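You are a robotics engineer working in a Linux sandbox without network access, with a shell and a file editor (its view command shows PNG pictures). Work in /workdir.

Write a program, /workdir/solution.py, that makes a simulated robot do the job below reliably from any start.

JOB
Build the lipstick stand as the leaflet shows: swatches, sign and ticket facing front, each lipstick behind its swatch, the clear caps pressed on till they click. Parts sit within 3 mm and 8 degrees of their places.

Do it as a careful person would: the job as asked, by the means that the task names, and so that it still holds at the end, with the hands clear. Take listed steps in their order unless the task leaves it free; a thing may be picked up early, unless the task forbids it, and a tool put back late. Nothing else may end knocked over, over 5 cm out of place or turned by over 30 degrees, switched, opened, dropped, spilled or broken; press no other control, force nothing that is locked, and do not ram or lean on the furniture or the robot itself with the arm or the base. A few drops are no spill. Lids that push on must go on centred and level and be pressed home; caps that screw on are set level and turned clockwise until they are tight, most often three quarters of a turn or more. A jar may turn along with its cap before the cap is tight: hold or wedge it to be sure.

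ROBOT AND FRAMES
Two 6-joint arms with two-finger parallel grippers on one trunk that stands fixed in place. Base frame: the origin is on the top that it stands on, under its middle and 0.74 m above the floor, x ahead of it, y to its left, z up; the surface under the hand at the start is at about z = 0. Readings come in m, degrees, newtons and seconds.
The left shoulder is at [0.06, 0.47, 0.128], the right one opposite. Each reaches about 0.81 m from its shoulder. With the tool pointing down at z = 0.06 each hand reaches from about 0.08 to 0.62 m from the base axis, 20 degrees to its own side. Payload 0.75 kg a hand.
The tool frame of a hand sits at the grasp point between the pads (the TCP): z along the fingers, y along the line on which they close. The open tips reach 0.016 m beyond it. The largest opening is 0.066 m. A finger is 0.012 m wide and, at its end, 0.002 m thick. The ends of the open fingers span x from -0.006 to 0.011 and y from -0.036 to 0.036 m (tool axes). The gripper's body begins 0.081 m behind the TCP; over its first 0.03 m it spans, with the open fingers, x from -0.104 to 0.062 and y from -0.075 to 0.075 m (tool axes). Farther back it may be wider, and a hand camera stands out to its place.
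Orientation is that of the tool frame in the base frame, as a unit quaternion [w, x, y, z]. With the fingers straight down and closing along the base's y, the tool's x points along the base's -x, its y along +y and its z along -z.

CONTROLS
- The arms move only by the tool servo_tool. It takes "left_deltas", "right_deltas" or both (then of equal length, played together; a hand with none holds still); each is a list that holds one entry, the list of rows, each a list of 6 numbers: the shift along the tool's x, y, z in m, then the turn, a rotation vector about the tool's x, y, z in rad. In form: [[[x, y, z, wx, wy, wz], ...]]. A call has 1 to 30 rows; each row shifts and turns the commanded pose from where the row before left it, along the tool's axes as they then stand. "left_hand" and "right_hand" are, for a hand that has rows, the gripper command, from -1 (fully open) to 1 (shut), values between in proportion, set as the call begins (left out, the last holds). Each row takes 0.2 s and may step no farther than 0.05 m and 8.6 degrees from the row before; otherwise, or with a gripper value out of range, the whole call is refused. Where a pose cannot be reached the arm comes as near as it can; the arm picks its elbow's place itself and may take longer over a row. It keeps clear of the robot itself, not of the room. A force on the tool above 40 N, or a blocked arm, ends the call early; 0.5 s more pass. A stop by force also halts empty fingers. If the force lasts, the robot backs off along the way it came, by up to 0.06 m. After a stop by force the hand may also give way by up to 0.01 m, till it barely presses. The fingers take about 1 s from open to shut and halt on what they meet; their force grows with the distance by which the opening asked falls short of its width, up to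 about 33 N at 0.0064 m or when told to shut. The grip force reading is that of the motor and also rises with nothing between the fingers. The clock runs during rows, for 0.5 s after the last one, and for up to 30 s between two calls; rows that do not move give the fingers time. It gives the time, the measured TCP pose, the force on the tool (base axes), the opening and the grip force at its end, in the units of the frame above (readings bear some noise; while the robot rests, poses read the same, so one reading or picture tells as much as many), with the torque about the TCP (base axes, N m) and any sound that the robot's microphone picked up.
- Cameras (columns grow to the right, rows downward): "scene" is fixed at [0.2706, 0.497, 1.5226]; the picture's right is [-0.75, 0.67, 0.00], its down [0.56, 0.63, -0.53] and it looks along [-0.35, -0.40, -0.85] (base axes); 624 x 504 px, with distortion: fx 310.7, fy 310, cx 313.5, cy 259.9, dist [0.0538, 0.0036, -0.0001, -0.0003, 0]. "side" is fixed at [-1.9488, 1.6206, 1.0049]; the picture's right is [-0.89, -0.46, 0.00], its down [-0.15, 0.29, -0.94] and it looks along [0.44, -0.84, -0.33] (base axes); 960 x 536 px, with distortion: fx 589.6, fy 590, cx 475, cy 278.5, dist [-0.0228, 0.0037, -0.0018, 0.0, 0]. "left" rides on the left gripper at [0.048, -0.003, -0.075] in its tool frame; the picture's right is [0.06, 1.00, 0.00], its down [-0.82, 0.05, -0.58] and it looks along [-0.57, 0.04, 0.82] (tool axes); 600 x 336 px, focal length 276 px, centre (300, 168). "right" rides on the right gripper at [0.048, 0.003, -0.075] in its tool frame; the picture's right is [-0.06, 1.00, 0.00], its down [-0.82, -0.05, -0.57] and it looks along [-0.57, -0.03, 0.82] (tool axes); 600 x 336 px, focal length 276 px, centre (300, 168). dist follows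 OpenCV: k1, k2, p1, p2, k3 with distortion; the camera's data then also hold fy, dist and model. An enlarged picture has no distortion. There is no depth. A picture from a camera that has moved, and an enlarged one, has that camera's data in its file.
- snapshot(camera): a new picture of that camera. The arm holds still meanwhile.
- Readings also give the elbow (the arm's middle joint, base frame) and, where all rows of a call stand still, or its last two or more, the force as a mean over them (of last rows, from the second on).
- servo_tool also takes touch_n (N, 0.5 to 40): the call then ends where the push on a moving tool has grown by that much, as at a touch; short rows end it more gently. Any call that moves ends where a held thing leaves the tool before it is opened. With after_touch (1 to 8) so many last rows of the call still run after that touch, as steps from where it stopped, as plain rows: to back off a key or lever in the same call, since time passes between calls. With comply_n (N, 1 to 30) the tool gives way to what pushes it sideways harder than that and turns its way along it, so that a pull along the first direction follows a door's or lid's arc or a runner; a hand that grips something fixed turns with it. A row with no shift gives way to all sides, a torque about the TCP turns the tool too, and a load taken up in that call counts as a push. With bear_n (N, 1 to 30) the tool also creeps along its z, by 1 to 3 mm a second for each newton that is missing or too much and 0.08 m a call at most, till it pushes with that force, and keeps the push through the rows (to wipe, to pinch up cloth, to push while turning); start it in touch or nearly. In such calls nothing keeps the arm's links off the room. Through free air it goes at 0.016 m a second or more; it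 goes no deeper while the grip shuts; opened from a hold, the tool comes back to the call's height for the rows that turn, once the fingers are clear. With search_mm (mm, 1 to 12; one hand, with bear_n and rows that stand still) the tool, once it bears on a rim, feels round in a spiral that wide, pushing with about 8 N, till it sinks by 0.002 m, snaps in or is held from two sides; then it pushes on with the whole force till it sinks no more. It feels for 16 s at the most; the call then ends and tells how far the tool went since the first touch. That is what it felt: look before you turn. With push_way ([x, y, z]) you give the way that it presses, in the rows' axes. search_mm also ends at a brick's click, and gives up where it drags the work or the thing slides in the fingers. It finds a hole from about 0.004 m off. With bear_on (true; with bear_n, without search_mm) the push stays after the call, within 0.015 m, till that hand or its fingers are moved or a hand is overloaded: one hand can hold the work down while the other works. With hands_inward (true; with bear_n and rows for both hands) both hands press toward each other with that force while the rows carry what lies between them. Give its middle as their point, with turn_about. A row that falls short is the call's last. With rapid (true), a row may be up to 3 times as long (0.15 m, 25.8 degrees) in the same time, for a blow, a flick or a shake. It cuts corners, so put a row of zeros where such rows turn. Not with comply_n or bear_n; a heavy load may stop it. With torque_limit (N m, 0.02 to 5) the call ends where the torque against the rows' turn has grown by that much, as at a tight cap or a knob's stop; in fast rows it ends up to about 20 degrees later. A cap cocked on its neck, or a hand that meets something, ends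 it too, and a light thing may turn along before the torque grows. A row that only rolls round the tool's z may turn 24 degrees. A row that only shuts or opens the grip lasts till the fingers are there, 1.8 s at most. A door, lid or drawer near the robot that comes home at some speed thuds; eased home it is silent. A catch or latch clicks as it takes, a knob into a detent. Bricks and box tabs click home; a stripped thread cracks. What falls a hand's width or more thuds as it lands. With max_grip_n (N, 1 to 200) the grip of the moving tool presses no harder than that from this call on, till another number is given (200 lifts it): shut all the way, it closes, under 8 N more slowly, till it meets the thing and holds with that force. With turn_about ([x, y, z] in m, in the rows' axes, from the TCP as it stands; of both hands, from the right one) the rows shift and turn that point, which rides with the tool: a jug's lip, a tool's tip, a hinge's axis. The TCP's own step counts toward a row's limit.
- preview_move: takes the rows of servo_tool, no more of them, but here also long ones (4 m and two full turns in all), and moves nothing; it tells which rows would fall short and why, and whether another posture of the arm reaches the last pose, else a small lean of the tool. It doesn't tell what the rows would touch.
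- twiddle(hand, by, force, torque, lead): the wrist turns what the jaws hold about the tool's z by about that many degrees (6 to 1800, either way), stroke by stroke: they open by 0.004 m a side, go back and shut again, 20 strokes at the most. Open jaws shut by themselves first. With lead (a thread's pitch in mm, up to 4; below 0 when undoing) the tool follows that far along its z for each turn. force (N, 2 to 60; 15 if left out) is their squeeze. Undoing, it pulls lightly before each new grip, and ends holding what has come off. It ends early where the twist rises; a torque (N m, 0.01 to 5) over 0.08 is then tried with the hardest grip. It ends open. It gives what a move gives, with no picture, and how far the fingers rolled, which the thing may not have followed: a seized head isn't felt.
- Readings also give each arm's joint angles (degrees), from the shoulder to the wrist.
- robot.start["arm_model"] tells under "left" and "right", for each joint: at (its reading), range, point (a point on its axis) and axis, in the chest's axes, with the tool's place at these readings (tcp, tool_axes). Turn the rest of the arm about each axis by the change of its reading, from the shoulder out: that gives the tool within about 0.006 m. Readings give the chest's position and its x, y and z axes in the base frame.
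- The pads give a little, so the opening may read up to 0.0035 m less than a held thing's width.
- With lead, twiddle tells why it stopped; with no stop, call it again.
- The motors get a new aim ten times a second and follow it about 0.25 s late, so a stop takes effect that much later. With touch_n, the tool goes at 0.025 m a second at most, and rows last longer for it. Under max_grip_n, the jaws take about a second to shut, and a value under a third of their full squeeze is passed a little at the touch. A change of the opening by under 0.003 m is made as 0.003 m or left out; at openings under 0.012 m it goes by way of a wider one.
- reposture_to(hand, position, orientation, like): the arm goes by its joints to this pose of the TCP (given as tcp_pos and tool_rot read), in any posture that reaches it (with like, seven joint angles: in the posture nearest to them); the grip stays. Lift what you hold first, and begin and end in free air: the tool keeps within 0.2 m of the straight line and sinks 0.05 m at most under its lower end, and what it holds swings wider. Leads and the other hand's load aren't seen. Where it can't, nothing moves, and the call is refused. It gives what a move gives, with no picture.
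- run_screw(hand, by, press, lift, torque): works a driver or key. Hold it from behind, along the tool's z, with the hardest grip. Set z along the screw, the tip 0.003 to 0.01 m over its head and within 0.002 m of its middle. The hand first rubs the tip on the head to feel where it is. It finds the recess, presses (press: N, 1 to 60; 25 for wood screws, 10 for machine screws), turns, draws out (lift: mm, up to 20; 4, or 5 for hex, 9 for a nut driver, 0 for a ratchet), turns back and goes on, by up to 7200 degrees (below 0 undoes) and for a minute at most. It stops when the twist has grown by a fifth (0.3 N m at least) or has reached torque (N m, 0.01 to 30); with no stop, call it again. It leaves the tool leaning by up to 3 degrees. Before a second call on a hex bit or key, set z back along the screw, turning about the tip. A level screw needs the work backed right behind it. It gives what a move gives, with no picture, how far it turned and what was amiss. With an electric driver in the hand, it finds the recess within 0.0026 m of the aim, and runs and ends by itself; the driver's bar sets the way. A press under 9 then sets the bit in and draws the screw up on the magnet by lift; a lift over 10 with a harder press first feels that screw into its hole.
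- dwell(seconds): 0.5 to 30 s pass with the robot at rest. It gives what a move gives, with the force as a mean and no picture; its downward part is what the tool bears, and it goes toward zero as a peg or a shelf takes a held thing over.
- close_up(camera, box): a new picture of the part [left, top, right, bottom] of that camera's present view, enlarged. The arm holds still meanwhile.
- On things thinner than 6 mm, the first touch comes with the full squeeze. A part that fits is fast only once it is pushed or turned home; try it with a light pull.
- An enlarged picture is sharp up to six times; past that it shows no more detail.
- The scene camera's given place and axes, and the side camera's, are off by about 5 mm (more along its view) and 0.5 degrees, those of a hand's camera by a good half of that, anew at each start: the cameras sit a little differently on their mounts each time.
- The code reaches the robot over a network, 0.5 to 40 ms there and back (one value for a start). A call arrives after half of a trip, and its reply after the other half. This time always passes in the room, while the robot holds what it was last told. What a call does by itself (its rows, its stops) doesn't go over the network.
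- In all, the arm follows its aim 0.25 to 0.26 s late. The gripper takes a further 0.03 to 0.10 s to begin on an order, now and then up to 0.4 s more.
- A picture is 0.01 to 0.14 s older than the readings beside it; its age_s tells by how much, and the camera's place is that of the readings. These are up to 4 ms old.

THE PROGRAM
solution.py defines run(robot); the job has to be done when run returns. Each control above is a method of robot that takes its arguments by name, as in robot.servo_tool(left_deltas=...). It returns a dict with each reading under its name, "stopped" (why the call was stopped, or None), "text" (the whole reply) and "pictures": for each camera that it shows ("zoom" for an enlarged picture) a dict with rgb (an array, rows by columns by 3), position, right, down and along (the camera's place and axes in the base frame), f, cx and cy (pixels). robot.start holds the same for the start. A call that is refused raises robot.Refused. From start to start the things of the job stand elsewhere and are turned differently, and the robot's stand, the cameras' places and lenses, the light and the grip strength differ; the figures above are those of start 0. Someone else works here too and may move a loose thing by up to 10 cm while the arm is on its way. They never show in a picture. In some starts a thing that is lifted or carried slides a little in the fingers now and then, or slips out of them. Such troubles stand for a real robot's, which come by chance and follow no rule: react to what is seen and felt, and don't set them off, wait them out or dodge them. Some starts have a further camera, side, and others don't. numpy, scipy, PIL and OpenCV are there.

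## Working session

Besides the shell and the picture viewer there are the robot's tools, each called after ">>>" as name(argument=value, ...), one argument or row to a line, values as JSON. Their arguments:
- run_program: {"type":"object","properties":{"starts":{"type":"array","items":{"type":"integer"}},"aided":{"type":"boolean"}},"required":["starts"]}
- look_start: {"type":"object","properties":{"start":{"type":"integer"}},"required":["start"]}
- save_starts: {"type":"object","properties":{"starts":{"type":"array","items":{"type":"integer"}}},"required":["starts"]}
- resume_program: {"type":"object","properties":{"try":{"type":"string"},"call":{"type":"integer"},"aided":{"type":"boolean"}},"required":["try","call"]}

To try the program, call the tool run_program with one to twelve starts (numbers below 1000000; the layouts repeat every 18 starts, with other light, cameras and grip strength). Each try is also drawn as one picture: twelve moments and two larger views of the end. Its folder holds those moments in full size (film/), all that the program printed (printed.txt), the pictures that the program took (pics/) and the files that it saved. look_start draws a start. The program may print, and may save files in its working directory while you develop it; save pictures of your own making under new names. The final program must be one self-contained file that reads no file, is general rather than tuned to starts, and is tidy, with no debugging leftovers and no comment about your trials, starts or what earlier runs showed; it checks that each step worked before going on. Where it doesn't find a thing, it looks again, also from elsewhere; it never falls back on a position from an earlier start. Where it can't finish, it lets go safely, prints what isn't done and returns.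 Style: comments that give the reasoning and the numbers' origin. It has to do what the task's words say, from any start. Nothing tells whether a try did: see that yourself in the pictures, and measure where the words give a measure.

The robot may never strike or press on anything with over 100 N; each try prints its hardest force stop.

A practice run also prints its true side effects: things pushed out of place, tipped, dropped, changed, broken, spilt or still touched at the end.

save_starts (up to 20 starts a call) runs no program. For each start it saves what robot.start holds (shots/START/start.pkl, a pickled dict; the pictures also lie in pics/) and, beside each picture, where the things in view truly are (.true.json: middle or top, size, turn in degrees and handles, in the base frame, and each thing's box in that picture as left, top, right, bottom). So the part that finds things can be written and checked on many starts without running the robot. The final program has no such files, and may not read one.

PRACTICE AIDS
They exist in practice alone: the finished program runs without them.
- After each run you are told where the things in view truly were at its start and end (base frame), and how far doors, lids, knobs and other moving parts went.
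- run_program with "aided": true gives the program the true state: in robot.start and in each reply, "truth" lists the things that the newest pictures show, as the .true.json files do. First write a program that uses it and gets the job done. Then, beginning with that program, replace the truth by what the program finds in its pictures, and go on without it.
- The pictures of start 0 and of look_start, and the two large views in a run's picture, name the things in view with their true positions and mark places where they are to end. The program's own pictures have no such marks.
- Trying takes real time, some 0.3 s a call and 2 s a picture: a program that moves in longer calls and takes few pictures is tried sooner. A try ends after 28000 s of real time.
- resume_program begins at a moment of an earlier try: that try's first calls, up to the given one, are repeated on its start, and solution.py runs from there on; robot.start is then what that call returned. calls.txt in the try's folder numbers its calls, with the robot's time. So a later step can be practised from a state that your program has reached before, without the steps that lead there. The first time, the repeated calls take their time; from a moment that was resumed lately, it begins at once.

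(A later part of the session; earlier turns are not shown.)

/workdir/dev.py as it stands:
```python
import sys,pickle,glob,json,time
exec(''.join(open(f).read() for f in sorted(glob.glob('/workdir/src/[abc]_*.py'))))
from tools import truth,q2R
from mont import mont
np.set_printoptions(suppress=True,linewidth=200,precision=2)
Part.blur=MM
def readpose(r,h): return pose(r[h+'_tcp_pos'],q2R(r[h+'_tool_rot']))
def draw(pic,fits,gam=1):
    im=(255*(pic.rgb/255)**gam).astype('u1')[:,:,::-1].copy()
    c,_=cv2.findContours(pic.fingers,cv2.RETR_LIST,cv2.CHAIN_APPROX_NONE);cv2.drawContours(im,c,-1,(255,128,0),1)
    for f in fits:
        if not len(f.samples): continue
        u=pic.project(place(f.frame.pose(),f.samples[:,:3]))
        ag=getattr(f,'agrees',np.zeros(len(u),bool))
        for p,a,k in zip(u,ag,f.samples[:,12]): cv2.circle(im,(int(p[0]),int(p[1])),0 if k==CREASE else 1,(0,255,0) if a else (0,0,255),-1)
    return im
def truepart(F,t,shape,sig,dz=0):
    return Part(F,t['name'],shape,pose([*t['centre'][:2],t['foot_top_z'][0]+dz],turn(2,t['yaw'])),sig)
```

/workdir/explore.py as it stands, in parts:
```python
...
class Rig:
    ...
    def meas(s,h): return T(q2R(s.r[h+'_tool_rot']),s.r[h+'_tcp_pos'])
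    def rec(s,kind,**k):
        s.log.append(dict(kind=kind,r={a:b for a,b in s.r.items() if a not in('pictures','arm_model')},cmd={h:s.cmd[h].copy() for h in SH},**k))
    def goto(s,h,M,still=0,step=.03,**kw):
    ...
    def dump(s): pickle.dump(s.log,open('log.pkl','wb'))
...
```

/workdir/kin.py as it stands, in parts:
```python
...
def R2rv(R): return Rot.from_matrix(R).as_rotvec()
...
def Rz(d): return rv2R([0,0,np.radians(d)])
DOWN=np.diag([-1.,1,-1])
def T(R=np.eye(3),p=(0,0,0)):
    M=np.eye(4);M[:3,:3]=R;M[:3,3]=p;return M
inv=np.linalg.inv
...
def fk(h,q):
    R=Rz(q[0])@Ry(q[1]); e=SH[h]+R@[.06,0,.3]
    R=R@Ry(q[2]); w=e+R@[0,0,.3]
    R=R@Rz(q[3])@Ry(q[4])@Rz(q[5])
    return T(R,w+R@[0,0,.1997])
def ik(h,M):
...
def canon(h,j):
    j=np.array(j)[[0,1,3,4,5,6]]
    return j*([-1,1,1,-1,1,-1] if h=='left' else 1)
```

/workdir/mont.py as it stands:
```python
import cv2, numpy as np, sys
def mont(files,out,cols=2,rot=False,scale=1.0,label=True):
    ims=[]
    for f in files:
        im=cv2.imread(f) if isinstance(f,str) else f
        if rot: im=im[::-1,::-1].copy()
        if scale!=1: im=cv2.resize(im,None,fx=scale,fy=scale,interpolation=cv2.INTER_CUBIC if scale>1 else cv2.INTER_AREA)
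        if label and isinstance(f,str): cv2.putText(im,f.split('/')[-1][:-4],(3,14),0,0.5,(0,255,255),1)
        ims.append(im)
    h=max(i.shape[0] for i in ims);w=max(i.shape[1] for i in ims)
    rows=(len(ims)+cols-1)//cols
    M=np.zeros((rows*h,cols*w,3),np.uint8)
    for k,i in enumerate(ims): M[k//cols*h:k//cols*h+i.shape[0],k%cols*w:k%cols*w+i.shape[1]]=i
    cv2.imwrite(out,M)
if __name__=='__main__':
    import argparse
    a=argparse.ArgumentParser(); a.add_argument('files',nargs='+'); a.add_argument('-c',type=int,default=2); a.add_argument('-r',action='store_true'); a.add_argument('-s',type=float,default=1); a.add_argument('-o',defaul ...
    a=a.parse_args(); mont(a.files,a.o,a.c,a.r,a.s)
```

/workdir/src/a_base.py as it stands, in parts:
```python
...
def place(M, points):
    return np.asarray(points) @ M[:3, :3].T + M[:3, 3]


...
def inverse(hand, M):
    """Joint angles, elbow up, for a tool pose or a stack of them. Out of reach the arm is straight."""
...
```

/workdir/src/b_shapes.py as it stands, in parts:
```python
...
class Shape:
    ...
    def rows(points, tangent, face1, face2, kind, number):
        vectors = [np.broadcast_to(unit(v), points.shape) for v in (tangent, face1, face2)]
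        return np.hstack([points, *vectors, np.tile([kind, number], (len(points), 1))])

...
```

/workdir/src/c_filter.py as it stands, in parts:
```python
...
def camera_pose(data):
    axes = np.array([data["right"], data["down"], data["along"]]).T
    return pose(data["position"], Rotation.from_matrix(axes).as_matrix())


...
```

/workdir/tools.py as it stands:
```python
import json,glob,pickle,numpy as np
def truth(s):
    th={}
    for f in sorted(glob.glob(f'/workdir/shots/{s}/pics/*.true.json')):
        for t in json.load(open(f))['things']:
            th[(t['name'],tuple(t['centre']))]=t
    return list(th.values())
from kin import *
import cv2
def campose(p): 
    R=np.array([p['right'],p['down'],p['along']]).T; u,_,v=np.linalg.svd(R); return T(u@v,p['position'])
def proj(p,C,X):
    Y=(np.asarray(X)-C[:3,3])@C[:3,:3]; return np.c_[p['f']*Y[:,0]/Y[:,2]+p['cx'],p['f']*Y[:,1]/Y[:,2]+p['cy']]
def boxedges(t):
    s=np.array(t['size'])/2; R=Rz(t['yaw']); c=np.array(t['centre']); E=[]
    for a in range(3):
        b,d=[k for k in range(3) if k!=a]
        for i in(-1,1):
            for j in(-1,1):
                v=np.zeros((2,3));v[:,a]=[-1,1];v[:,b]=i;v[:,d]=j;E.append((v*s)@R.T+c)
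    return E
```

View /workdir/tmp/m.png

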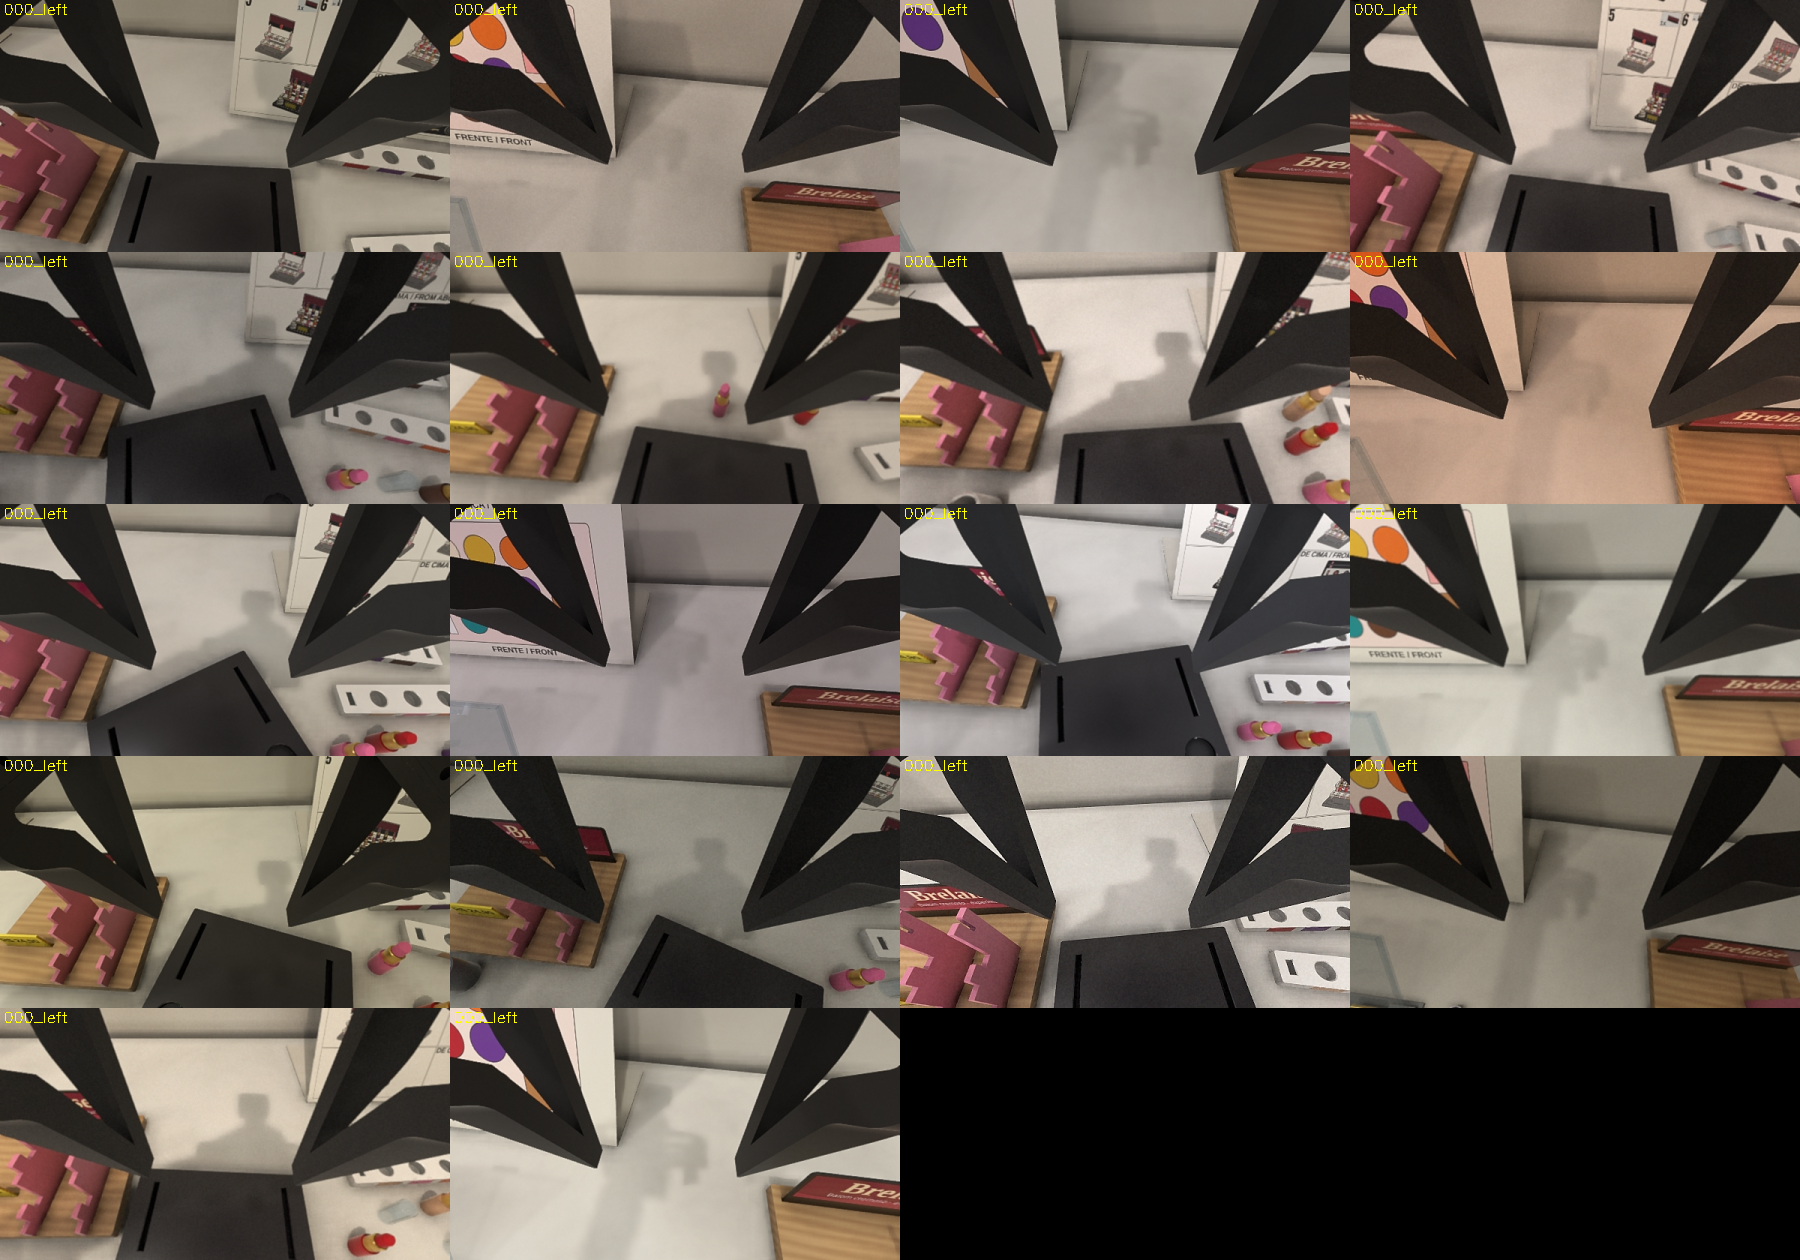

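```bash
cd /workdir && python - <<'E'
from dev import *
L=[e for e in pickle.load(open('runs/006_start0/log.pkl','rb')) if e['kind']=='pic' and e['name']=='grip']
ims=[e['pic']['rgb'][::-1,::-1,::-1] for e in L[::2]]
ims=[(255*(i/255)**.6).astype('u1') for i in ims]
out=[]
for s in range(18):
    st=pickle.load(open(f'shots/{s}/start.pkl','rb'))
    for c in ('side','scene'):
        if c not in st['pictures']: continue
        p=st['pictures'][c];C=camera_pose(p)
        pr=lambda X:cv2.projectPoints(place(inv(C),X),np.zeros(3),np.zeros(3),np.array([[p['f'],0,p['cx']],[0,p.get('fy',p['f']),p['cy']],[0,0,1.]]),np.array(p.get('dist',[0]*5),float))[0][:,0]
        u=pr(np.array([[0,0,0],[0,0,.6]]));ln=norm(u[0]-u[1])
        if abs(C[1,2])>.6 and ln>130: out.append((ln,s,c,p,pr(np.array([[x,0,z] for x in (0,.1,.2) for z in np.arange(0,.81,.1)])),u.mean(0)))
out.sort(key=lambda t:-t[0])
for ln,s,c,p,u,m in out[:4]:
    k=300/ln*.8;A=np.array([[k,0,300-k*m[0]],[0,k,190-k*m[1]]]);im=cv2.warpAffine(p['rgb'][:,:,::-1],A,(600,336),flags=cv2.INTER_CUBIC)
    for v in u: cv2.circle(im,tuple((A@[*v,1]).astype(int).tolist()),2,(0,255,255),-1)
    ims.append(im);print(s,c,p['position'])
mont(ims,'tmp/m.png',3)
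E
```

```text
6 side [0.46 1.62 0.71]
1 side [-0.4   2.02  0.84]
13 scene [0.41 1.15 0.71]
16 scene [0.57 0.99 0.8 ]
```

View /workdir/tmp/m.png

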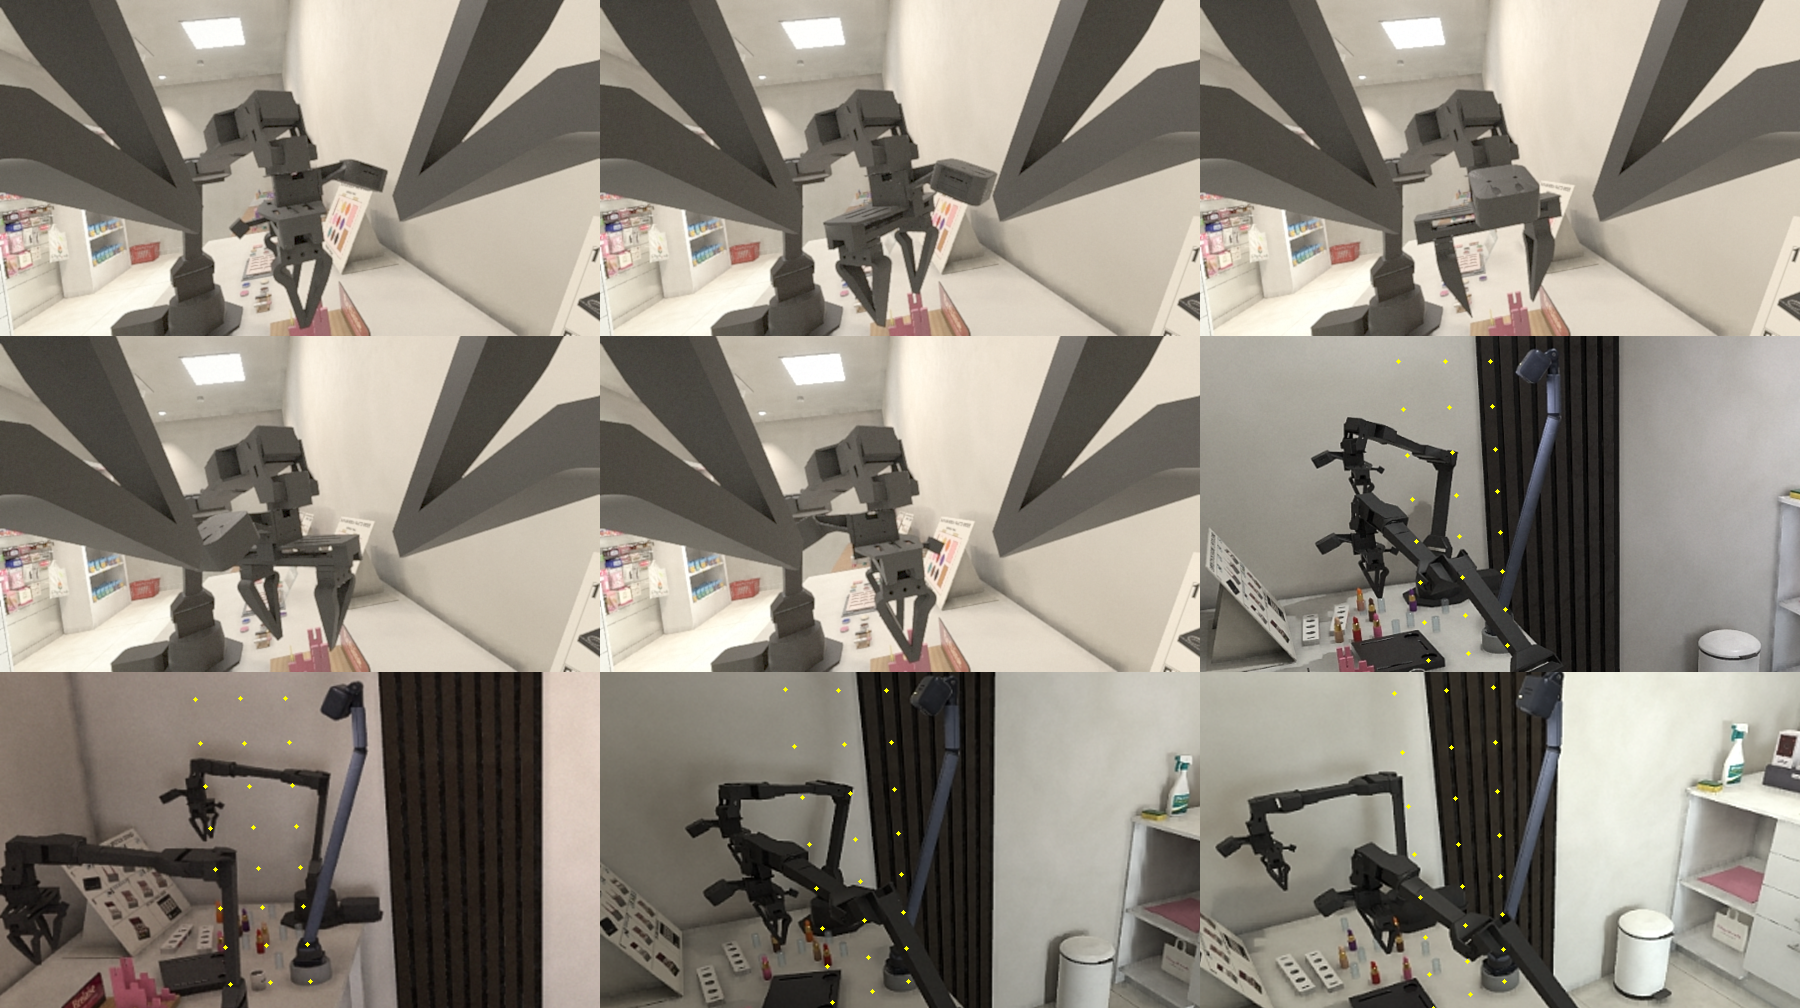

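```bash
cd /workdir && cat > t3.py <<'E'
def run(robot):
    g=Rig(robot);h='right'
    M0=T(Rz(60)@DOWN,[.28,-.10,.2])
    g.goto('left',T(DOWN,[.35,.4,.28]))
    g.r=robot.reposture_to(hand=h,position=[float(v) for v in M0[:3,3]],orientation=[float(v) for v in np.roll(Rot.from_matrix(M0[:3,:3]).as_quat(),1)]);g.cmd[h]=M0;print(g.r['text']);g.rec('move',h=h,tag='rep')
    q0=ik(h,M0)
    def jmove(q,n,tag,still=0,**kw):
        qa=ik(h,g.cmd[h]);rows=[];A=g.cmd[h]
        for k in range(1,n+1):
            B=fk(h,qa+(q-qa)*k/n);D=inv(A)@B;rows.append([float(v) for v in (*D[:3,3],*R2rv(D[:3,:3]))]);A=B
        g.r=robot.servo_tool(right_deltas=[rows+[[0.]*6]*still],**kw);g.cmd[h]=A;g.rec('move',h=h,tag=tag)
        if g.r['stopped']: print(g.r['stopped']);g.cmd[h]=g.meas(h)
    d=np.array([1.5,3,3,2,2,2])
    for n in (1,4,12):
        for k in range(4):
            jmove(q0-d,n,f'n{n}-');jmove(q0+d,n,f'n{n}+')
    for k in range(5): jmove(q0+d,1,'zero')
    q=q0+d
    for j in (1,2,4,0,3):
        for k in range(14):
            q=q+np.eye(6)[j]*.1;jmove(q,1,f'j{j}')
    for k in range(14):
        q=q+.1;jmove(q,4,'slow',3)
    g.dump()
E
cat kin.py explore.py t3.py > solution.py
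```

```text
(no output)
```

>>> run_program(
  starts=[2],
)

```text
start 2: the program crashed; ended at 3 s after 4 calls; force stops 0; side effects: none; picture: runs/007_start2/film.png
truly, at the start (base frame, m): lipstick stand plinth middle [0.266, -0.003, 0.011], turned -88.0 degrees; stepped side panel middle [0.341, 0.21, 0.066], turned -90.0 degrees; stepped side panel middle [0.341, 0.15, 0.066], turned -90.0 degrees; pale swatch bar middle [0.337, -0.263, 0.008], turned -91.0 degrees; dark swatch bar middle [0.416, -0.285, 0.008], turned -101.0 degrees; header sign middle [0.453, 0.23, 0.047], turned -90.0 degrees; price ticket middle [0.336, 0.29, 0.028], turned -90.0 degrees; white swab cup middle [0.245, 0.15, 0.021], turned -83.0 degrees; grey swab cup middle [0.088, 0.208, 0.021], turned -88.0 degrees; beige lipstick middle [0.278, -0.344, 0.034], turned -103.0 degrees; pink lipstick middle [0.391, -0.106, 0.034], turned -83.0 degrees; orange lipstick middle [0.329, -0.473, 0.034], turned -115.0 degrees; red lipstick middle [0.24, -0.15, 0.034], turned -95.0 degrees; purple lipstick middle [0.379, -0.423, 0.034], turned -65.0 degrees; brown lipstick middle [0.288, -0.285, 0.034], turned -103.0 degrees; lipstick cap middle [0.283, -0.416, 0.022], turned -106.0 degrees
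truly, at the end (base frame, m): lipstick stand plinth middle [0.266, -0.003, 0.011], turned -88.0 degrees; stepped side panel middle [0.341, 0.21, 0.066], turned -90.0 degrees; stepped side panel middle [0.341, 0.15, 0.066], turned -90.0 degrees; pale swatch bar middle [0.337, -0.263, 0.008], turned -91.0 degrees; dark swatch bar middle [0.416, -0.285, 0.008], turned -101.0 degrees; header sign middle [0.453, 0.23, 0.047], turned -90.0 degrees; price ticket middle [0.336, 0.29, 0.028], turned -90.0 degrees; white swab cup middle [0.245, 0.15, 0.021], turned -83.0 degrees; grey swab cup middle [0.088, 0.208, 0.021], turned -88.0 degrees; beige lipstick middle [0.278, -0.344, 0.034], turned -103.0 degrees; pink lipstick middle [0.391, -0.106, 0.034], turned -83.0 degrees; orange lipstick middle [0.329, -0.473, 0.034], turned -115.0 degrees; red lipstick middle [0.24, -0.15, 0.034], turned -95.0 degrees; purple lipstick middle [0.379, -0.423, 0.034], turned -65.0 degrees; brown lipstick middle [0.288, -0.285, 0.034], turned -103.0 degrees; eye brush middle [0.266, 0.492, 0.013], turned -90.0 degrees
clock: 2.7
left_tcp_pos: [0.3533, 0.3995, 0.274]
left_tool_rot: [-0.008, 0.0, 1.0, 0.003]
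left_contact_force: [2.8, 0.1, -3.8]
left_wrist_torque: [-0.05, -0.22, -0.02]
left_width: 0.066
left_grip_force: 0.1
left_joint angles: [13.6, -9.8, 0.0, 92.2, -0.1, 98.7, 13.5]
left_elbow: [0.0668, 0.4679, 0.434]
right_tcp_pos: [0.2766, -0.1038, 0.1938]
right_tool_rot: [-0.009, -0.499, 0.866, -0.007]
right_contact_force: [-4.9, -7.5, -3.1]
right_wrist_torque: [-0.14, 0.07, 0.02]
right_width: 0.066
right_grip_force: 0.0
right_joint angles: [59.4, 14.0, 0.0, 78.1, -0.1, 89.2, -0.5]
right_elbow: [0.1259, -0.3579, 0.405]
chest position: [-0.0, 0.0, 0.128]
chest axes: [[1.0, 0.0, 0.0], [0.0, 1.0, 0.0], [0.0, 0.0, 1.0]]
Traceback (most recent call last):
  File "solution.py", line 76, in run
    jmove(q0-d,n,f'n{n}-');jmove(q0+d,n,f'n{n}+')
                           ~~~~~^^^^^^^^^^^^^^^^^
  File "solution.py", line 71, in jmove
    g.r=robot.servo_tool(right_deltas=[rows+[[0.]*6]*still],**kw);g.cmd[h]=A;g.rec('move',h=h,tag=tag)
        ~~~~~~~~~~~~~~~~^^^^^^^^^^^^^^^^^^^^^^^^^^^^^^^^^^^^^^^^^
Refused: row 1 steps farther than a row can; nothing moved
```

```bash
cd /workdir && sed -i 's/d=np.array(\[1.5,3,3,2,2,2\])/d=np.array([1,2,-2,1.5,1.5,1.5])/; s/print(g.r\[.text.\]);//; s/q=q+.1;jmove/q=q+.1*np.sign(d);jmove/; s/q=q+np.eye(6)\[j\]\*.1/q=q+np.eye(6)[j]*.1*np.sign(d)/' t3.py && cat kin.py explore.py t3.py > solution.py
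```

```text
(no output)
```

>>> run_program(
  starts=[2],
  aided=true,
)

```text
start 2: the program ran to its end; ended at 122 s after 115 calls; force stops 0; side effects: none; picture: runs/008_start2/film.png
truly, at the start (base frame, m): lipstick stand plinth middle [0.266, -0.003, 0.011], turned -88.0 degrees; stepped side panel middle [0.341, 0.21, 0.066], turned -90.0 degrees; stepped side panel middle [0.341, 0.15, 0.066], turned -90.0 degrees; pale swatch bar middle [0.337, -0.263, 0.008], turned -91.0 degrees; dark swatch bar middle [0.416, -0.285, 0.008], turned -101.0 degrees; header sign middle [0.453, 0.23, 0.047], turned -90.0 degrees; price ticket middle [0.336, 0.29, 0.028], turned -90.0 degrees; white swab cup middle [0.245, 0.15, 0.021], turned -83.0 degrees; grey swab cup middle [0.088, 0.208, 0.021], turned -88.0 degrees; beige lipstick middle [0.278, -0.344, 0.034], turned -103.0 degrees; pink lipstick middle [0.391, -0.106, 0.034], turned -83.0 degrees; orange lipstick middle [0.329, -0.473, 0.034], turned -115.0 degrees; red lipstick middle [0.24, -0.15, 0.034], turned -95.0 degrees; purple lipstick middle [0.379, -0.423, 0.034], turned -65.0 degrees; brown lipstick middle [0.288, -0.285, 0.034], turned -103.0 degrees; lipstick cap middle [0.283, -0.416, 0.022], turned -106.0 degrees
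truly, at the end (base frame, m): lipstick stand plinth middle [0.266, -0.003, 0.011], turned -88.0 degrees; stepped side panel middle [0.341, 0.21, 0.066], turned -90.0 degrees; stepped side panel middle [0.341, 0.15, 0.066], turned -90.0 degrees; pale swatch bar middle [0.337, -0.263, 0.008], turned -91.0 degrees; dark swatch bar middle [0.416, -0.285, 0.008], turned -101.0 degrees; header sign middle [0.453, 0.23, 0.047], turned -90.0 degrees; price ticket middle [0.336, 0.29, 0.028], turned -90.0 degrees; white swab cup middle [0.245, 0.15, 0.021], turned -83.0 degrees; grey swab cup middle [0.088, 0.208, 0.021], turned -88.0 degrees; beige lipstick middle [0.278, -0.344, 0.034], turned -103.0 degrees; pink lipstick middle [0.391, -0.106, 0.034], turned -83.0 degrees; orange lipstick middle [0.329, -0.473, 0.034], turned -115.0 degrees; red lipstick middle [0.24, -0.15, 0.034], turned -95.0 degrees; purple lipstick middle [0.379, -0.423, 0.034], turned -65.0 degrees; brown lipstick middle [0.288, -0.285, 0.034], turned -103.0 degrees; eye brush middle [0.266, 0.492, 0.013], turned -90.0 degrees
```

```bash
cd /workdir && cat > an8.py <<'E'
from dev import *
from kin import canon
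L=[e for e in pickle.load(open(sorted(glob.glob('runs/*_start2/log.pkl'))[-1],'rb')) if 'tag' in e]
h='right';last=None
for e in L:
    M=readpose(e['r'],h);q=inverse(h,M);qc=inverse(h,e['cmd'][h]);j=canon(h,e['r'][h+'_joint angles'])
    if e['tag'][0] in 'nzrs': print(e['tag'].ljust(5),'lag',qc-q,'err',(M[:3,3]-e['cmd'][h][:3,3])*1000,j)
    else:
        if e['tag']!=last: print();print(e['tag'],end=' ')
        k=int(e['tag'][1]);print(round((qc-q)[k],2),end=' ')
        if e is [x for x in L if x['tag']==e['tag']][-1]: print('end',qc-q)
    last=e['tag']
E
python an8.py
```

```text
rep   lag [-0.09  0.11 -1.38 -0.01  0.08 -0.19] err [-3.1 -3.8 -6.3] [59.3 14.  78.2  0.  89.1 -0.6]
n1-   lag [-0.23 -1.85  0.2  -0.03 -0.51 -0.37] err [ -0.89   1.98 -12.72] [58.5 13.9 78.7 -1.4 88.1 -2. ]
n1+   lag [ 0.05 -0.38 -0.92  0.29  0.06  0.22] err [-0.13 -3.05 -7.61] [60.2 16.4 75.8  1.2 90.5  0.5]
n1-   lag [ 0.13 -1.46 -0.14 -0.33 -0.14 -0.  ] err [  0.31   0.78 -11.62] [58.2 13.6 78.9 -1.2 87.9 -2.2]
n1+   lag [ 0.08 -0.21 -0.83  0.31  0.06  0.24] err [ 0.17 -3.05 -5.91] [60.2 16.2 75.7  1.2 90.6  0.5]
n1-   lag [-0.13 -1.81  0.38 -0.18 -0.51 -0.17] err [ -0.39   2.38 -11.52] [58.4 13.9 78.5 -1.3 88.2 -2.1]
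n1+   lag [-0.06  0.01 -1.    0.31  0.01  0.36] err [-1.23 -3.45 -5.11] [60.3 16.  75.9  1.3 90.6  0.4]
n1-   lag [-0.43 -1.92  0.61 -0.14 -0.8  -0.82] err [ -2.19   3.48 -11.12] [58.7 14.  78.3 -1.4 88.4 -1.6]
n1+   lag [-0.08 -0.57 -0.45  0.4  -0.03  0.18] err [ 0.17 -1.35 -6.61] [60.3 16.6 75.3  1.2 90.7  0.4]
n4-   lag [-0.26 -1.52 -0.3  -0.17  0.13 -0.15] err [ -1.49   2.38 -12.92] [58.5 13.6 79.2 -1.3 87.5 -2.1]
n4+   lag [ 0.05 -0.1  -1.2   0.36  0.42  0.16] err [ 0.07 -3.25 -7.01] [60.2 16.1 76.1  1.2 90.2  0.6]
n4-   lag [-0.07 -1.87  0.02 -0.08 -0.15  0.04] err [  0.31   1.98 -13.82] [58.3 13.9 79.  -1.4 87.7 -2.3]
n4+   lag [ 0.19 -0.24 -1.12  0.15  0.33  0.2 ] err [ 0.37 -3.25 -7.61] [60.1 16.3 76.   1.3 90.3  0.4]
n4-   lag [-0.12 -1.62 -0.18 -0.12 -0.04 -0.11] err [ -0.49   1.68 -13.02] [58.4 13.7 79.  -1.3 87.7 -2.2]
n4+   lag [-0.03 -0.06 -1.41  0.42  0.69  0.09] err [-0.23 -2.95 -7.81] [60.3 16.1 76.2  1.1 90.   0.6]
n4-   lag [-0.35 -1.91  0.37 -0.03 -0.62 -0.24] err [ -1.49   2.78 -12.32] [58.6 13.9 78.6 -1.4 88.2 -2. ]
n4+   lag [ 0.16 -0.43 -0.8   0.15  0.2   0.27] err [ 0.67 -2.35 -7.41] [60.1 16.6 75.5  1.3 90.6  0.5]
n12-  lag [-0.13 -1.82  0.03 -0.28 -0.1  -0.01] err [ -0.59   2.68 -13.42] [58.4 13.8 78.8 -1.2 87.7 -2.3]
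n12+  lag [ 0.23 -0.06 -1.2   0.21  0.32  0.39] err [ 0.57 -3.95 -6.61] [60.1 16.1 76.2  1.3 90.2  0.3]
n12-  lag [-0.32 -1.72 -0.09  0.02 -0.26 -0.47] err [ -1.49   1.98 -13.22] [58.6 13.8 78.9 -1.6 87.9 -1.8]
n12+  lag [ 0.23 -0.07 -1.25  0.17  0.55  0.09] err [ 0.77 -3.35 -7.01] [60.  16.2 76.   1.4 90.1  0.6]
n12-  lag [-0.11 -1.52 -0.14 -0.33 -0.07 -0.15] err [ -1.09   1.98 -12.12] [58.4 13.6 79.  -1.2 87.7 -2.1]
n12+  lag [ 0.13 -0.29 -0.87  0.25  0.08  0.4 ] err [ 0.37 -3.15 -6.71] [60.1 16.4 75.7  1.3 90.6  0.3]
n12-  lag [-0.32 -1.71  0.05 -0.23 -0.39 -0.35] err [ -2.19   2.48 -12.52] [58.6 13.7 78.9 -1.2 87.9 -1.9]
n12+  lag [ 0.21 -0.31 -0.89  0.25  0.11 -0.04] err [ 0.87 -3.35 -6.91] [60.1 16.4 75.7  1.2 90.5  0.7]
zero  lag [ 0.2  -0.3  -0.89  0.25  0.1  -0.05] err [ 0.77 -3.35 -6.81] [60.1 16.4 75.7  1.2 90.5  0.7]
zero  lag [ 0.2  -0.3  -0.89  0.25  0.1  -0.05] err [ 0.77 -3.35 -6.81] [60.1 16.4 75.7  1.2 90.5  0.7]
zero  lag [ 0.2  -0.3  -0.89  0.25  0.1  -0.05] err [ 0.77 -3.35 -6.81] [60.1 16.4 75.7  1.2 90.5  0.7]
zero  lag [ 0.2  -0.3  -0.89  0.25  0.1  -0.05] err [ 0.77 -3.35 -6.81] [60.1 16.4 75.7  1.2 90.5  0.7]
zero  lag [ 0.2  -0.3  -0.89  0.25  0.1  -0.05] err [ 0.77 -3.35 -6.81] [60.1 16.4 75.7  1.2 90.5  0.7]

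j1 -0.2 -0.13 -0.06 -0.17 -0.19 -0.09 0.01 0.12 -0.09 0.01 0.11 -0.07 -0.07 -0.13 end [ 0.11 -0.13 -0.83 -0.12  0.43 -0.11]

j2 -0.87 -0.99 -0.95 -1.03 -0.8 -0.93 -1.03 -1.13 -1.25 -1.37 -1.25 -1.33 -0.93 -0.86 end [ 0.09 -0.45 -0.86  0.07 -0.08 -0.15]

j4 0.02 0.12 0.22 0.32 0.42 0.52 0.62 0.65 0.81 0.26 0.38 0.48 0.41 0.51 end [ 0.02 -0.45 -0.87  0.12  0.51  0.07]

j0 0.1 0.19 0.24 0.04 0.09 0.15 0.25 0.16 0.2 0.26 0.21 0.26 0.11 0.03 end [ 0.03 -0.5  -0.81  0.2   0.31 -0.19]

j3 0.3 0.4 0.5 0.44 0.23 0.33 0.43 0.53 0.06 0.16 0.26 0.36 0.45 -0.05 end [-0.03 -0.51 -0.73 -0.05  0.17 -0.2 ]
slow  lag [ 0.07 -0.41 -0.83  0.05  0.27 -0.1 ] err [-0.18 -1.75 -7.36] [61.7 17.9 74.3  2.9 91.7  0.9]
slow  lag [ 0.11 -0.31 -0.94  0.14  0.37 -0.05] err [ 0.35 -2.16 -7.14] [61.8 18.  74.3  2.9 91.7  1. ]
slow  lag [ 0.06 -0.17 -1.14  0.29  0.65 -0.1 ] err [ 0.48 -2.17 -7.22] [61.9 18.  74.3  2.9 91.7  1.1]
slow  lag [ 0.15 -0.29 -1.16  0.29  0.28 -0.02] err [ 0.51 -3.58 -8.1 ] [61.9 18.1 74.3  3.  92.1  1.2]
slow  lag [ 0.03 -0.24 -1.26  0.37  0.44 -0.13] err [ 0.05 -3.19 -8.29] [62.1 18.2 74.2  3.  92.1  1.4]
slow  lag [ 0.1  -0.14 -1.36  0.47  0.54 -0.06] err [ 0.78 -3.69 -8.07] [62.1 18.2 74.2  3.  92.1  1.4]
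slow  lag [ 0.09 -0.26 -1.37  0.18  0.6  -0.17] err [-0.08 -2.89 -8.95] [62.3 18.4 74.1  3.4 92.1  1.5]
slow  lag [ 0.09 -0.19 -1.42  0.27  0.69 -0.17] err [ 0.26 -2.99 -8.73] [62.4 18.4 74.1  3.4 92.1  1.6]
slow  lag [-0.08 -0.04 -1.56  0.35  0.81 -0.34] err [-0.8  -2.79 -8.41] [62.7 18.4 74.1  3.4 92.1  1.9]
slow  lag [-0.01 -0.26 -1.36  0.33  0.32 -0.28] err [-0.66 -3.68 -8.9 ] [62.7 18.7 73.8  3.5 92.6  1.9]
slow  lag [-0.01 -0.21 -1.34  0.42  0.36 -0.29] err [-0.31 -3.67 -8.48] [62.8 18.8 73.7  3.5 92.7  2.1]
slow  lag [-0.16 -0.16 -1.39  0.5   0.47 -0.44] err [-1.07 -3.16 -8.36] [63.  18.8 73.7  3.6 92.7  2.3]
slow  lag [-0.04  0.03 -1.65  0.25  0.73 -0.32] err [-1.12 -3.35 -8.25] [63.  18.8 73.7  3.9 92.7  2.3]
slow  lag [ 0.06  0.13 -1.75  0.35  0.83 -0.22] err [-0.17 -3.93 -8.03] [63.  18.8 73.7  3.9 92.7  2.3]
```

```bash
cd /workdir && cat > an8.py <<'E'
from dev import *
from kin import canon
L=[e for e in pickle.load(open(sorted(glob.glob('runs/*_start2/log.pkl'))[-1],'rb')) if 'tag' in e]
h='right';last=None
for e in L:
    M=readpose(e['r'],h);q=inverse(h,M);qc=inverse(h,e['cmd'][h]);j=canon(h,e['r'][h+'_joint angles'])
    if e['tag'][0] in 'j': print(e['tag'],e['r']['clock'],'dj',(j-last[0]).round(1),'dp',((M[:3,3]-last[1])*1000).round(1),e['r'][h+'_contact_force'])
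    last=j,M[:3,3]
E
python an8.py
```

```text
j1 46.3 dj [0.  0.  0.  0.1 0.  0. ] dp [-0.3  0.2  0. ] [-1.9, -4.5, -1.4]
j1 47.0 dj [0.1 0.  0.  0.  0.  0.1] dp [-0.1  0.2  0.2] [-0.3, -2.5, 0.6]
j1 47.7 dj [ 0.   0.   0.   0.  -0.1  0. ] dp [ 0.3  0.4 -0.1] [-1.6, -2.4, 1.4]
j1 48.4 dj [-0.1  0.2  0.   0.  -0.1  0. ] dp [ 0.2  0.8 -2.2] [-2.6, -3.9, -0.9]
j1 49.1 dj [0.  0.1 0.  0.1 0.  0. ] dp [-0.5 -0.1 -0.5] [-2.1, -4.9, -2.5]
j1 49.8 dj [0. 0. 0. 0. 0. 0.] dp [0. 0. 0.] [-0.9, -2.5, 0.2]
j1 50.5 dj [0. 0. 0. 0. 0. 0.] dp [0. 0. 0.] [-1.6, -2.3, 1.0]
j1 51.2 dj [ 0.   0.   0.   0.  -0.1  0. ] dp [ 0.2  0.2 -0.1] [-0.2, -1.9, 1.6]
j1 51.9 dj [0.  0.3 0.  0.1 0.  0. ] dp [ 0.   0.4 -2.5] [-2.2, -3.8, -0.6]
j1 52.6 dj [0.  0.1 0.  0.  0.  0. ] dp [ 0.   0.  -0.3] [-1.6, -3.0, -0.3]
j1 53.4 dj [0. 0. 0. 0. 0. 0.] dp [0. 0. 0.] [-1.4, -3.6, 0.7]
j1 54.1 dj [0.  0.2 0.  0.1 0.  0. ] dp [-0.4  0.5 -1.9] [-2.8, -5.2, -0.3]
j1 54.8 dj [0.  0.1 0.  0.  0.  0. ] dp [ 0.   0.1 -0.4] [-2.5, -4.4, -0.3]
j1 55.5 dj [0.  0.1 0.  0.  0.  0. ] dp [ 0.2  0.5 -1.3] [-2.2, -3.2, 0.5]
j2 56.2 dj [0.1 0.  0.  0.  0.  0. ] dp [0. 0. 0.] [-1.7, -2.4, 0.4]
j2 56.9 dj [0.  0.1 0.  0.  0.  0. ] dp [ 0.   0.  -0.1] [-2.3, -4.6, -1.0]
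j2 57.6 dj [ 0.   0.2 -0.2  0.   0.2  0. ] dp [ 0.2  0.  -0.9] [-5.5, -9.2, -4.0]
j2 58.3 dj [0. 0. 0. 0. 0. 0.] dp [0.  0.  0.1] [-4.8, -8.6, -3.7]
j2 59.0 dj [ 0.   0.1 -0.2  0.   0.2  0. ] dp [0.1 0.5 1. ] [-4.3, -9.1, -4.0]
j2 59.7 dj [ 0.   0.  -0.1 -0.2  0.   0.1] dp [0.3 0.1 0. ] [-1.5, -4.1, 0.5]
j2 60.4 dj [0. 0. 0. 0. 0. 0.] dp [0. 0. 0.] [-1.7, -3.8, -1.1]
j2 61.1 dj [0. 0. 0. 0. 0. 0.] dp [0. 0. 0.] [-3.2, -6.3, -2.7]
j2 61.8 dj [ 0.   0.   0.   0.  -0.5  0. ] dp [ 0.8  0.9 -0.1] [1.0, 1.1, 1.1]
j2 62.5 dj [0. 0. 0. 0. 0. 0.] dp [ 0.   0.  -0.1] [-2.9, -3.6, -2.0]
j2 63.2 dj [ 0.   0.  -0.2  0.   0.2  0. ] dp [0.3 0.8 1.3] [-3.5, -8.3, -4.8]
j2 63.9 dj [0. 0. 0. 0. 0. 0.] dp [0.  0.  0.1] [-3.7, -7.6, -4.9]
j2 64.6 dj [ 0.   0.  -0.5  0.   0.3  0. ] dp [0.2 0.4 2.4] [-4.9, -7.8, -3.5]
j2 65.3 dj [ 0.   0.  -0.2  0.   0.1  0. ] dp [0.4 0.2 0.9] [-5.3, -8.9, -4.0]
j4 66.0 dj [0. 0. 0. 0. 0. 0.] dp [0.  0.1 0. ] [-3.7, -7.9, -3.0]
j4 66.8 dj [0. 0. 0. 0. 0. 0.] dp [0. 0. 0.] [-4.1, -7.8, -3.3]
j4 67.5 dj [0. 0. 0. 0. 0. 0.] dp [0. 0. 0.] [-1.1, -1.8, -0.8]
j4 68.2 dj [0. 0. 0. 0. 0. 0.] dp [0. 0. 0.] [0.2, 1.6, 1.4]
j4 68.9 dj [0. 0. 0. 0. 0. 0.] dp [0. 0. 0.] [1.4, 1.2, 1.9]
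j4 69.6 dj [0. 0. 0. 0. 0. 0.] dp [0. 0. 0.] [1.4, 1.2, 2.1]
j4 70.3 dj [0. 0. 0. 0. 0. 0.] dp [0. 0. 0.] [1.1, 1.8, 0.8]
j4 71.0 dj [0.  0.  0.  0.  0.1 0. ] dp [-0.2 -0.4 -0.1] [0.6, 0.0, 0.1]
j4 71.7 dj [0. 0. 0. 0. 0. 0.] dp [ 0.  -0.1  0. ] [0.6, -1.1, 0.2]
j4 72.4 dj [ 0.   0.   0.   0.1  0.5 -0.3] dp [-1.1 -1.4  0.1] [-1.5, -4.4, -2.1]
j4 73.1 dj [0. 0. 0. 0. 0. 0.] dp [-0.1 -0.1  0. ] [0.9, 1.0, 0.5]
j4 73.8 dj [0. 0. 0. 0. 0. 0.] dp [0. 0. 0.] [0.5, 1.0, 0.6]
j4 74.5 dj [0.  0.  0.  0.  0.2 0. ] dp [-0.4 -0.4  0.1] [0.0, 0.0, 0.6]
j4 75.2 dj [ 0.   0.   0.  -0.1  0.   0. ] dp [0. 0. 0.] [0.4, 0.6, -0.4]
j0 75.9 dj [0.1 0.  0.  0.  0.  0.1] dp [0.  0.3 0. ] [0.0, -0.6, -0.1]
j0 76.6 dj [0. 0. 0. 0. 0. 0.] dp [-0.1  0.   0. ] [-0.3, -1.2, -0.6]
j0 77.3 dj [0. 0. 0. 0. 0. 0.] dp [-0.3  0.2  0. ] [0.3, -1.1, 0.7]
j0 78.0 dj [0.3 0.  0.  0.  0.  0.3] dp [-2.1  1.1 -0.3] [0.0, -2.0, -0.6]
j0 78.7 dj [0.1 0.  0.  0.  0.2 0. ] dp [-0.5 -0.5  0.5] [-1.3, -4.1, -1.3]
j0 79.4 dj [ 0.   0.   0.   0.   0.  -0.1] dp [-0.3  0.1  0. ] [0.5, -0.5, -0.6]
j0 80.2 dj [0. 0. 0. 0. 0. 0.] dp [0. 0. 0.] [-0.5, -0.8, 0.7]
j0 80.8 dj [0.2 0.  0.  0.  0.  0. ] dp [-1.3  0.7 -0.2] [0.0, -0.5, -0.7]
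j0 81.6 dj [ 0.1  0.   0.   0.   0.  -0.1] dp [-0.4  0.3  0. ] [-0.4, -2.5, 0.8]
j0 82.3 dj [0. 0. 0. 0. 0. 0.] dp [-0.4 -0.1  0.1] [-1.3, -3.7, -1.3]
j0 83.0 dj [0.2 0.  0.  0.  0.  0. ] dp [-0.9  0.7 -0.2] [-0.7, -2.0, 0.2]
j0 83.7 dj [0. 0. 0. 0. 0. 0.] dp [-0.3  0.2  0. ] [-1.7, -4.4, -1.4]
j0 84.4 dj [0.2 0.  0.  0.  0.  0. ] dp [-1.4  0.9  0.1] [-0.4, -1.8, 0.2]
j0 85.1 dj [0.2 0.  0.  0.  0.  0. ] dp [-1.2  0.6 -0.1] [-0.5, -1.3, -1.0]
j3 85.8 dj [0. 0. 0. 0. 0. 0.] dp [0. 0. 0.] [-0.7, -1.9, -0.7]
j3 86.5 dj [0. 0. 0. 0. 0. 0.] dp [-0.3  0.2  0. ] [-2.1, -5.0, -1.5]
j3 87.2 dj [0. 0. 0. 0. 0. 0.] dp [0. 0. 0.] [-2.1, -4.7, -1.1]
j3 87.9 dj [0.1 0.  0.  0.1 0.  0. ] dp [-0.6  0.1 -0.1] [-3.6, -6.3, -2.9]
j3 88.6 dj [0.  0.  0.  0.3 0.1 0. ] dp [-1.   0.   0.3] [-5.3, -8.3, -3.6]
j3 89.3 dj [0. 0. 0. 0. 0. 0.] dp [0. 0. 0.] [-5.3, -9.0, -3.7]
j3 90.0 dj [0. 0. 0. 0. 0. 0.] dp [0. 0. 0.] [-1.6, -3.1, -0.5]
j3 90.7 dj [0. 0. 0. 0. 0. 0.] dp [0. 0. 0.] [-1.7, -3.1, -0.7]
j3 91.4 dj [0.  0.  0.  0.6 0.  0. ] dp [-1.9  1.3  0. ] [-1.9, -2.5, -0.5]
j3 92.1 dj [0. 0. 0. 0. 0. 0.] dp [0. 0. 0.] [-3.0, -6.6, -2.2]
j3 92.8 dj [0. 0. 0. 0. 0. 0.] dp [0. 0. 0.] [-2.8, -5.5, -1.7]
j3 93.5 dj [0. 0. 0. 0. 0. 0.] dp [0. 0. 0.] [-1.6, -2.9, -0.2]
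j3 94.2 dj [0.  0.  0.  0.  0.  0.1] dp [-0.1  0.1  0. ] [1.1, -0.9, 0.4]
j3 95.0 dj [ 0.   0.   0.   0.5 -0.1  0. ] dp [-1.7  1.1  0.4] [1.2, 2.9, 1.8]
```

```bash
cd /workdir && cat > t3.py <<'E'
def run(robot):
    g=Rig(robot);h='right'
    M0=T(Rz(60)@DOWN,[.28,-.10,.26])
    g.goto('left',T(DOWN,[.35,.4,.28]))
    g.goto(h,M0)
    def mv(dz,n,tag,**kw):
        g.r=robot.servo_tool(right_deltas=[[[0,0,dz/n,0,0,0]]*n],**kw);g.cmd[h]=g.cmd[h]@T(p=[0,0,dz]);g.rec('move',h=h,tag=tag)
        if g.r['stopped']: print(g.r['stopped'])
    for k in range(12): mv(1e-5,1,'tiny')
    for k in range(6): mv(1e-4,10,'tiny10')
    for tag,n,kw in (('n1',1,{}),('n15',15,{}),('touch',3,dict(touch_n=30))):
        for k in range(7):
            mv(-.03,2,'up');mv(.015,2,'pre');mv(.015,n,tag,**kw)
    for k in range(6):
        mv(-.02,2,'up');mv(.02,2,'pre');mv(0,3,'bear',bear_n=5,push_way=[0,0,1])
        if k==0: print(g.r['text'])
        mv(0,2,'after')
        g.r=robot.reposture_to(hand=h,position=[float(v) for v in M0[:3,3]],orientation=[float(v) for v in np.roll(Rot.from_matrix(M0[:3,:3]).as_quat(),1)]);g.cmd[h]=M0;g.rec('move',h=h,tag='rep')
    g.dump()
E
cat kin.py explore.py t3.py > solution.py
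```

```text
(no output)
```

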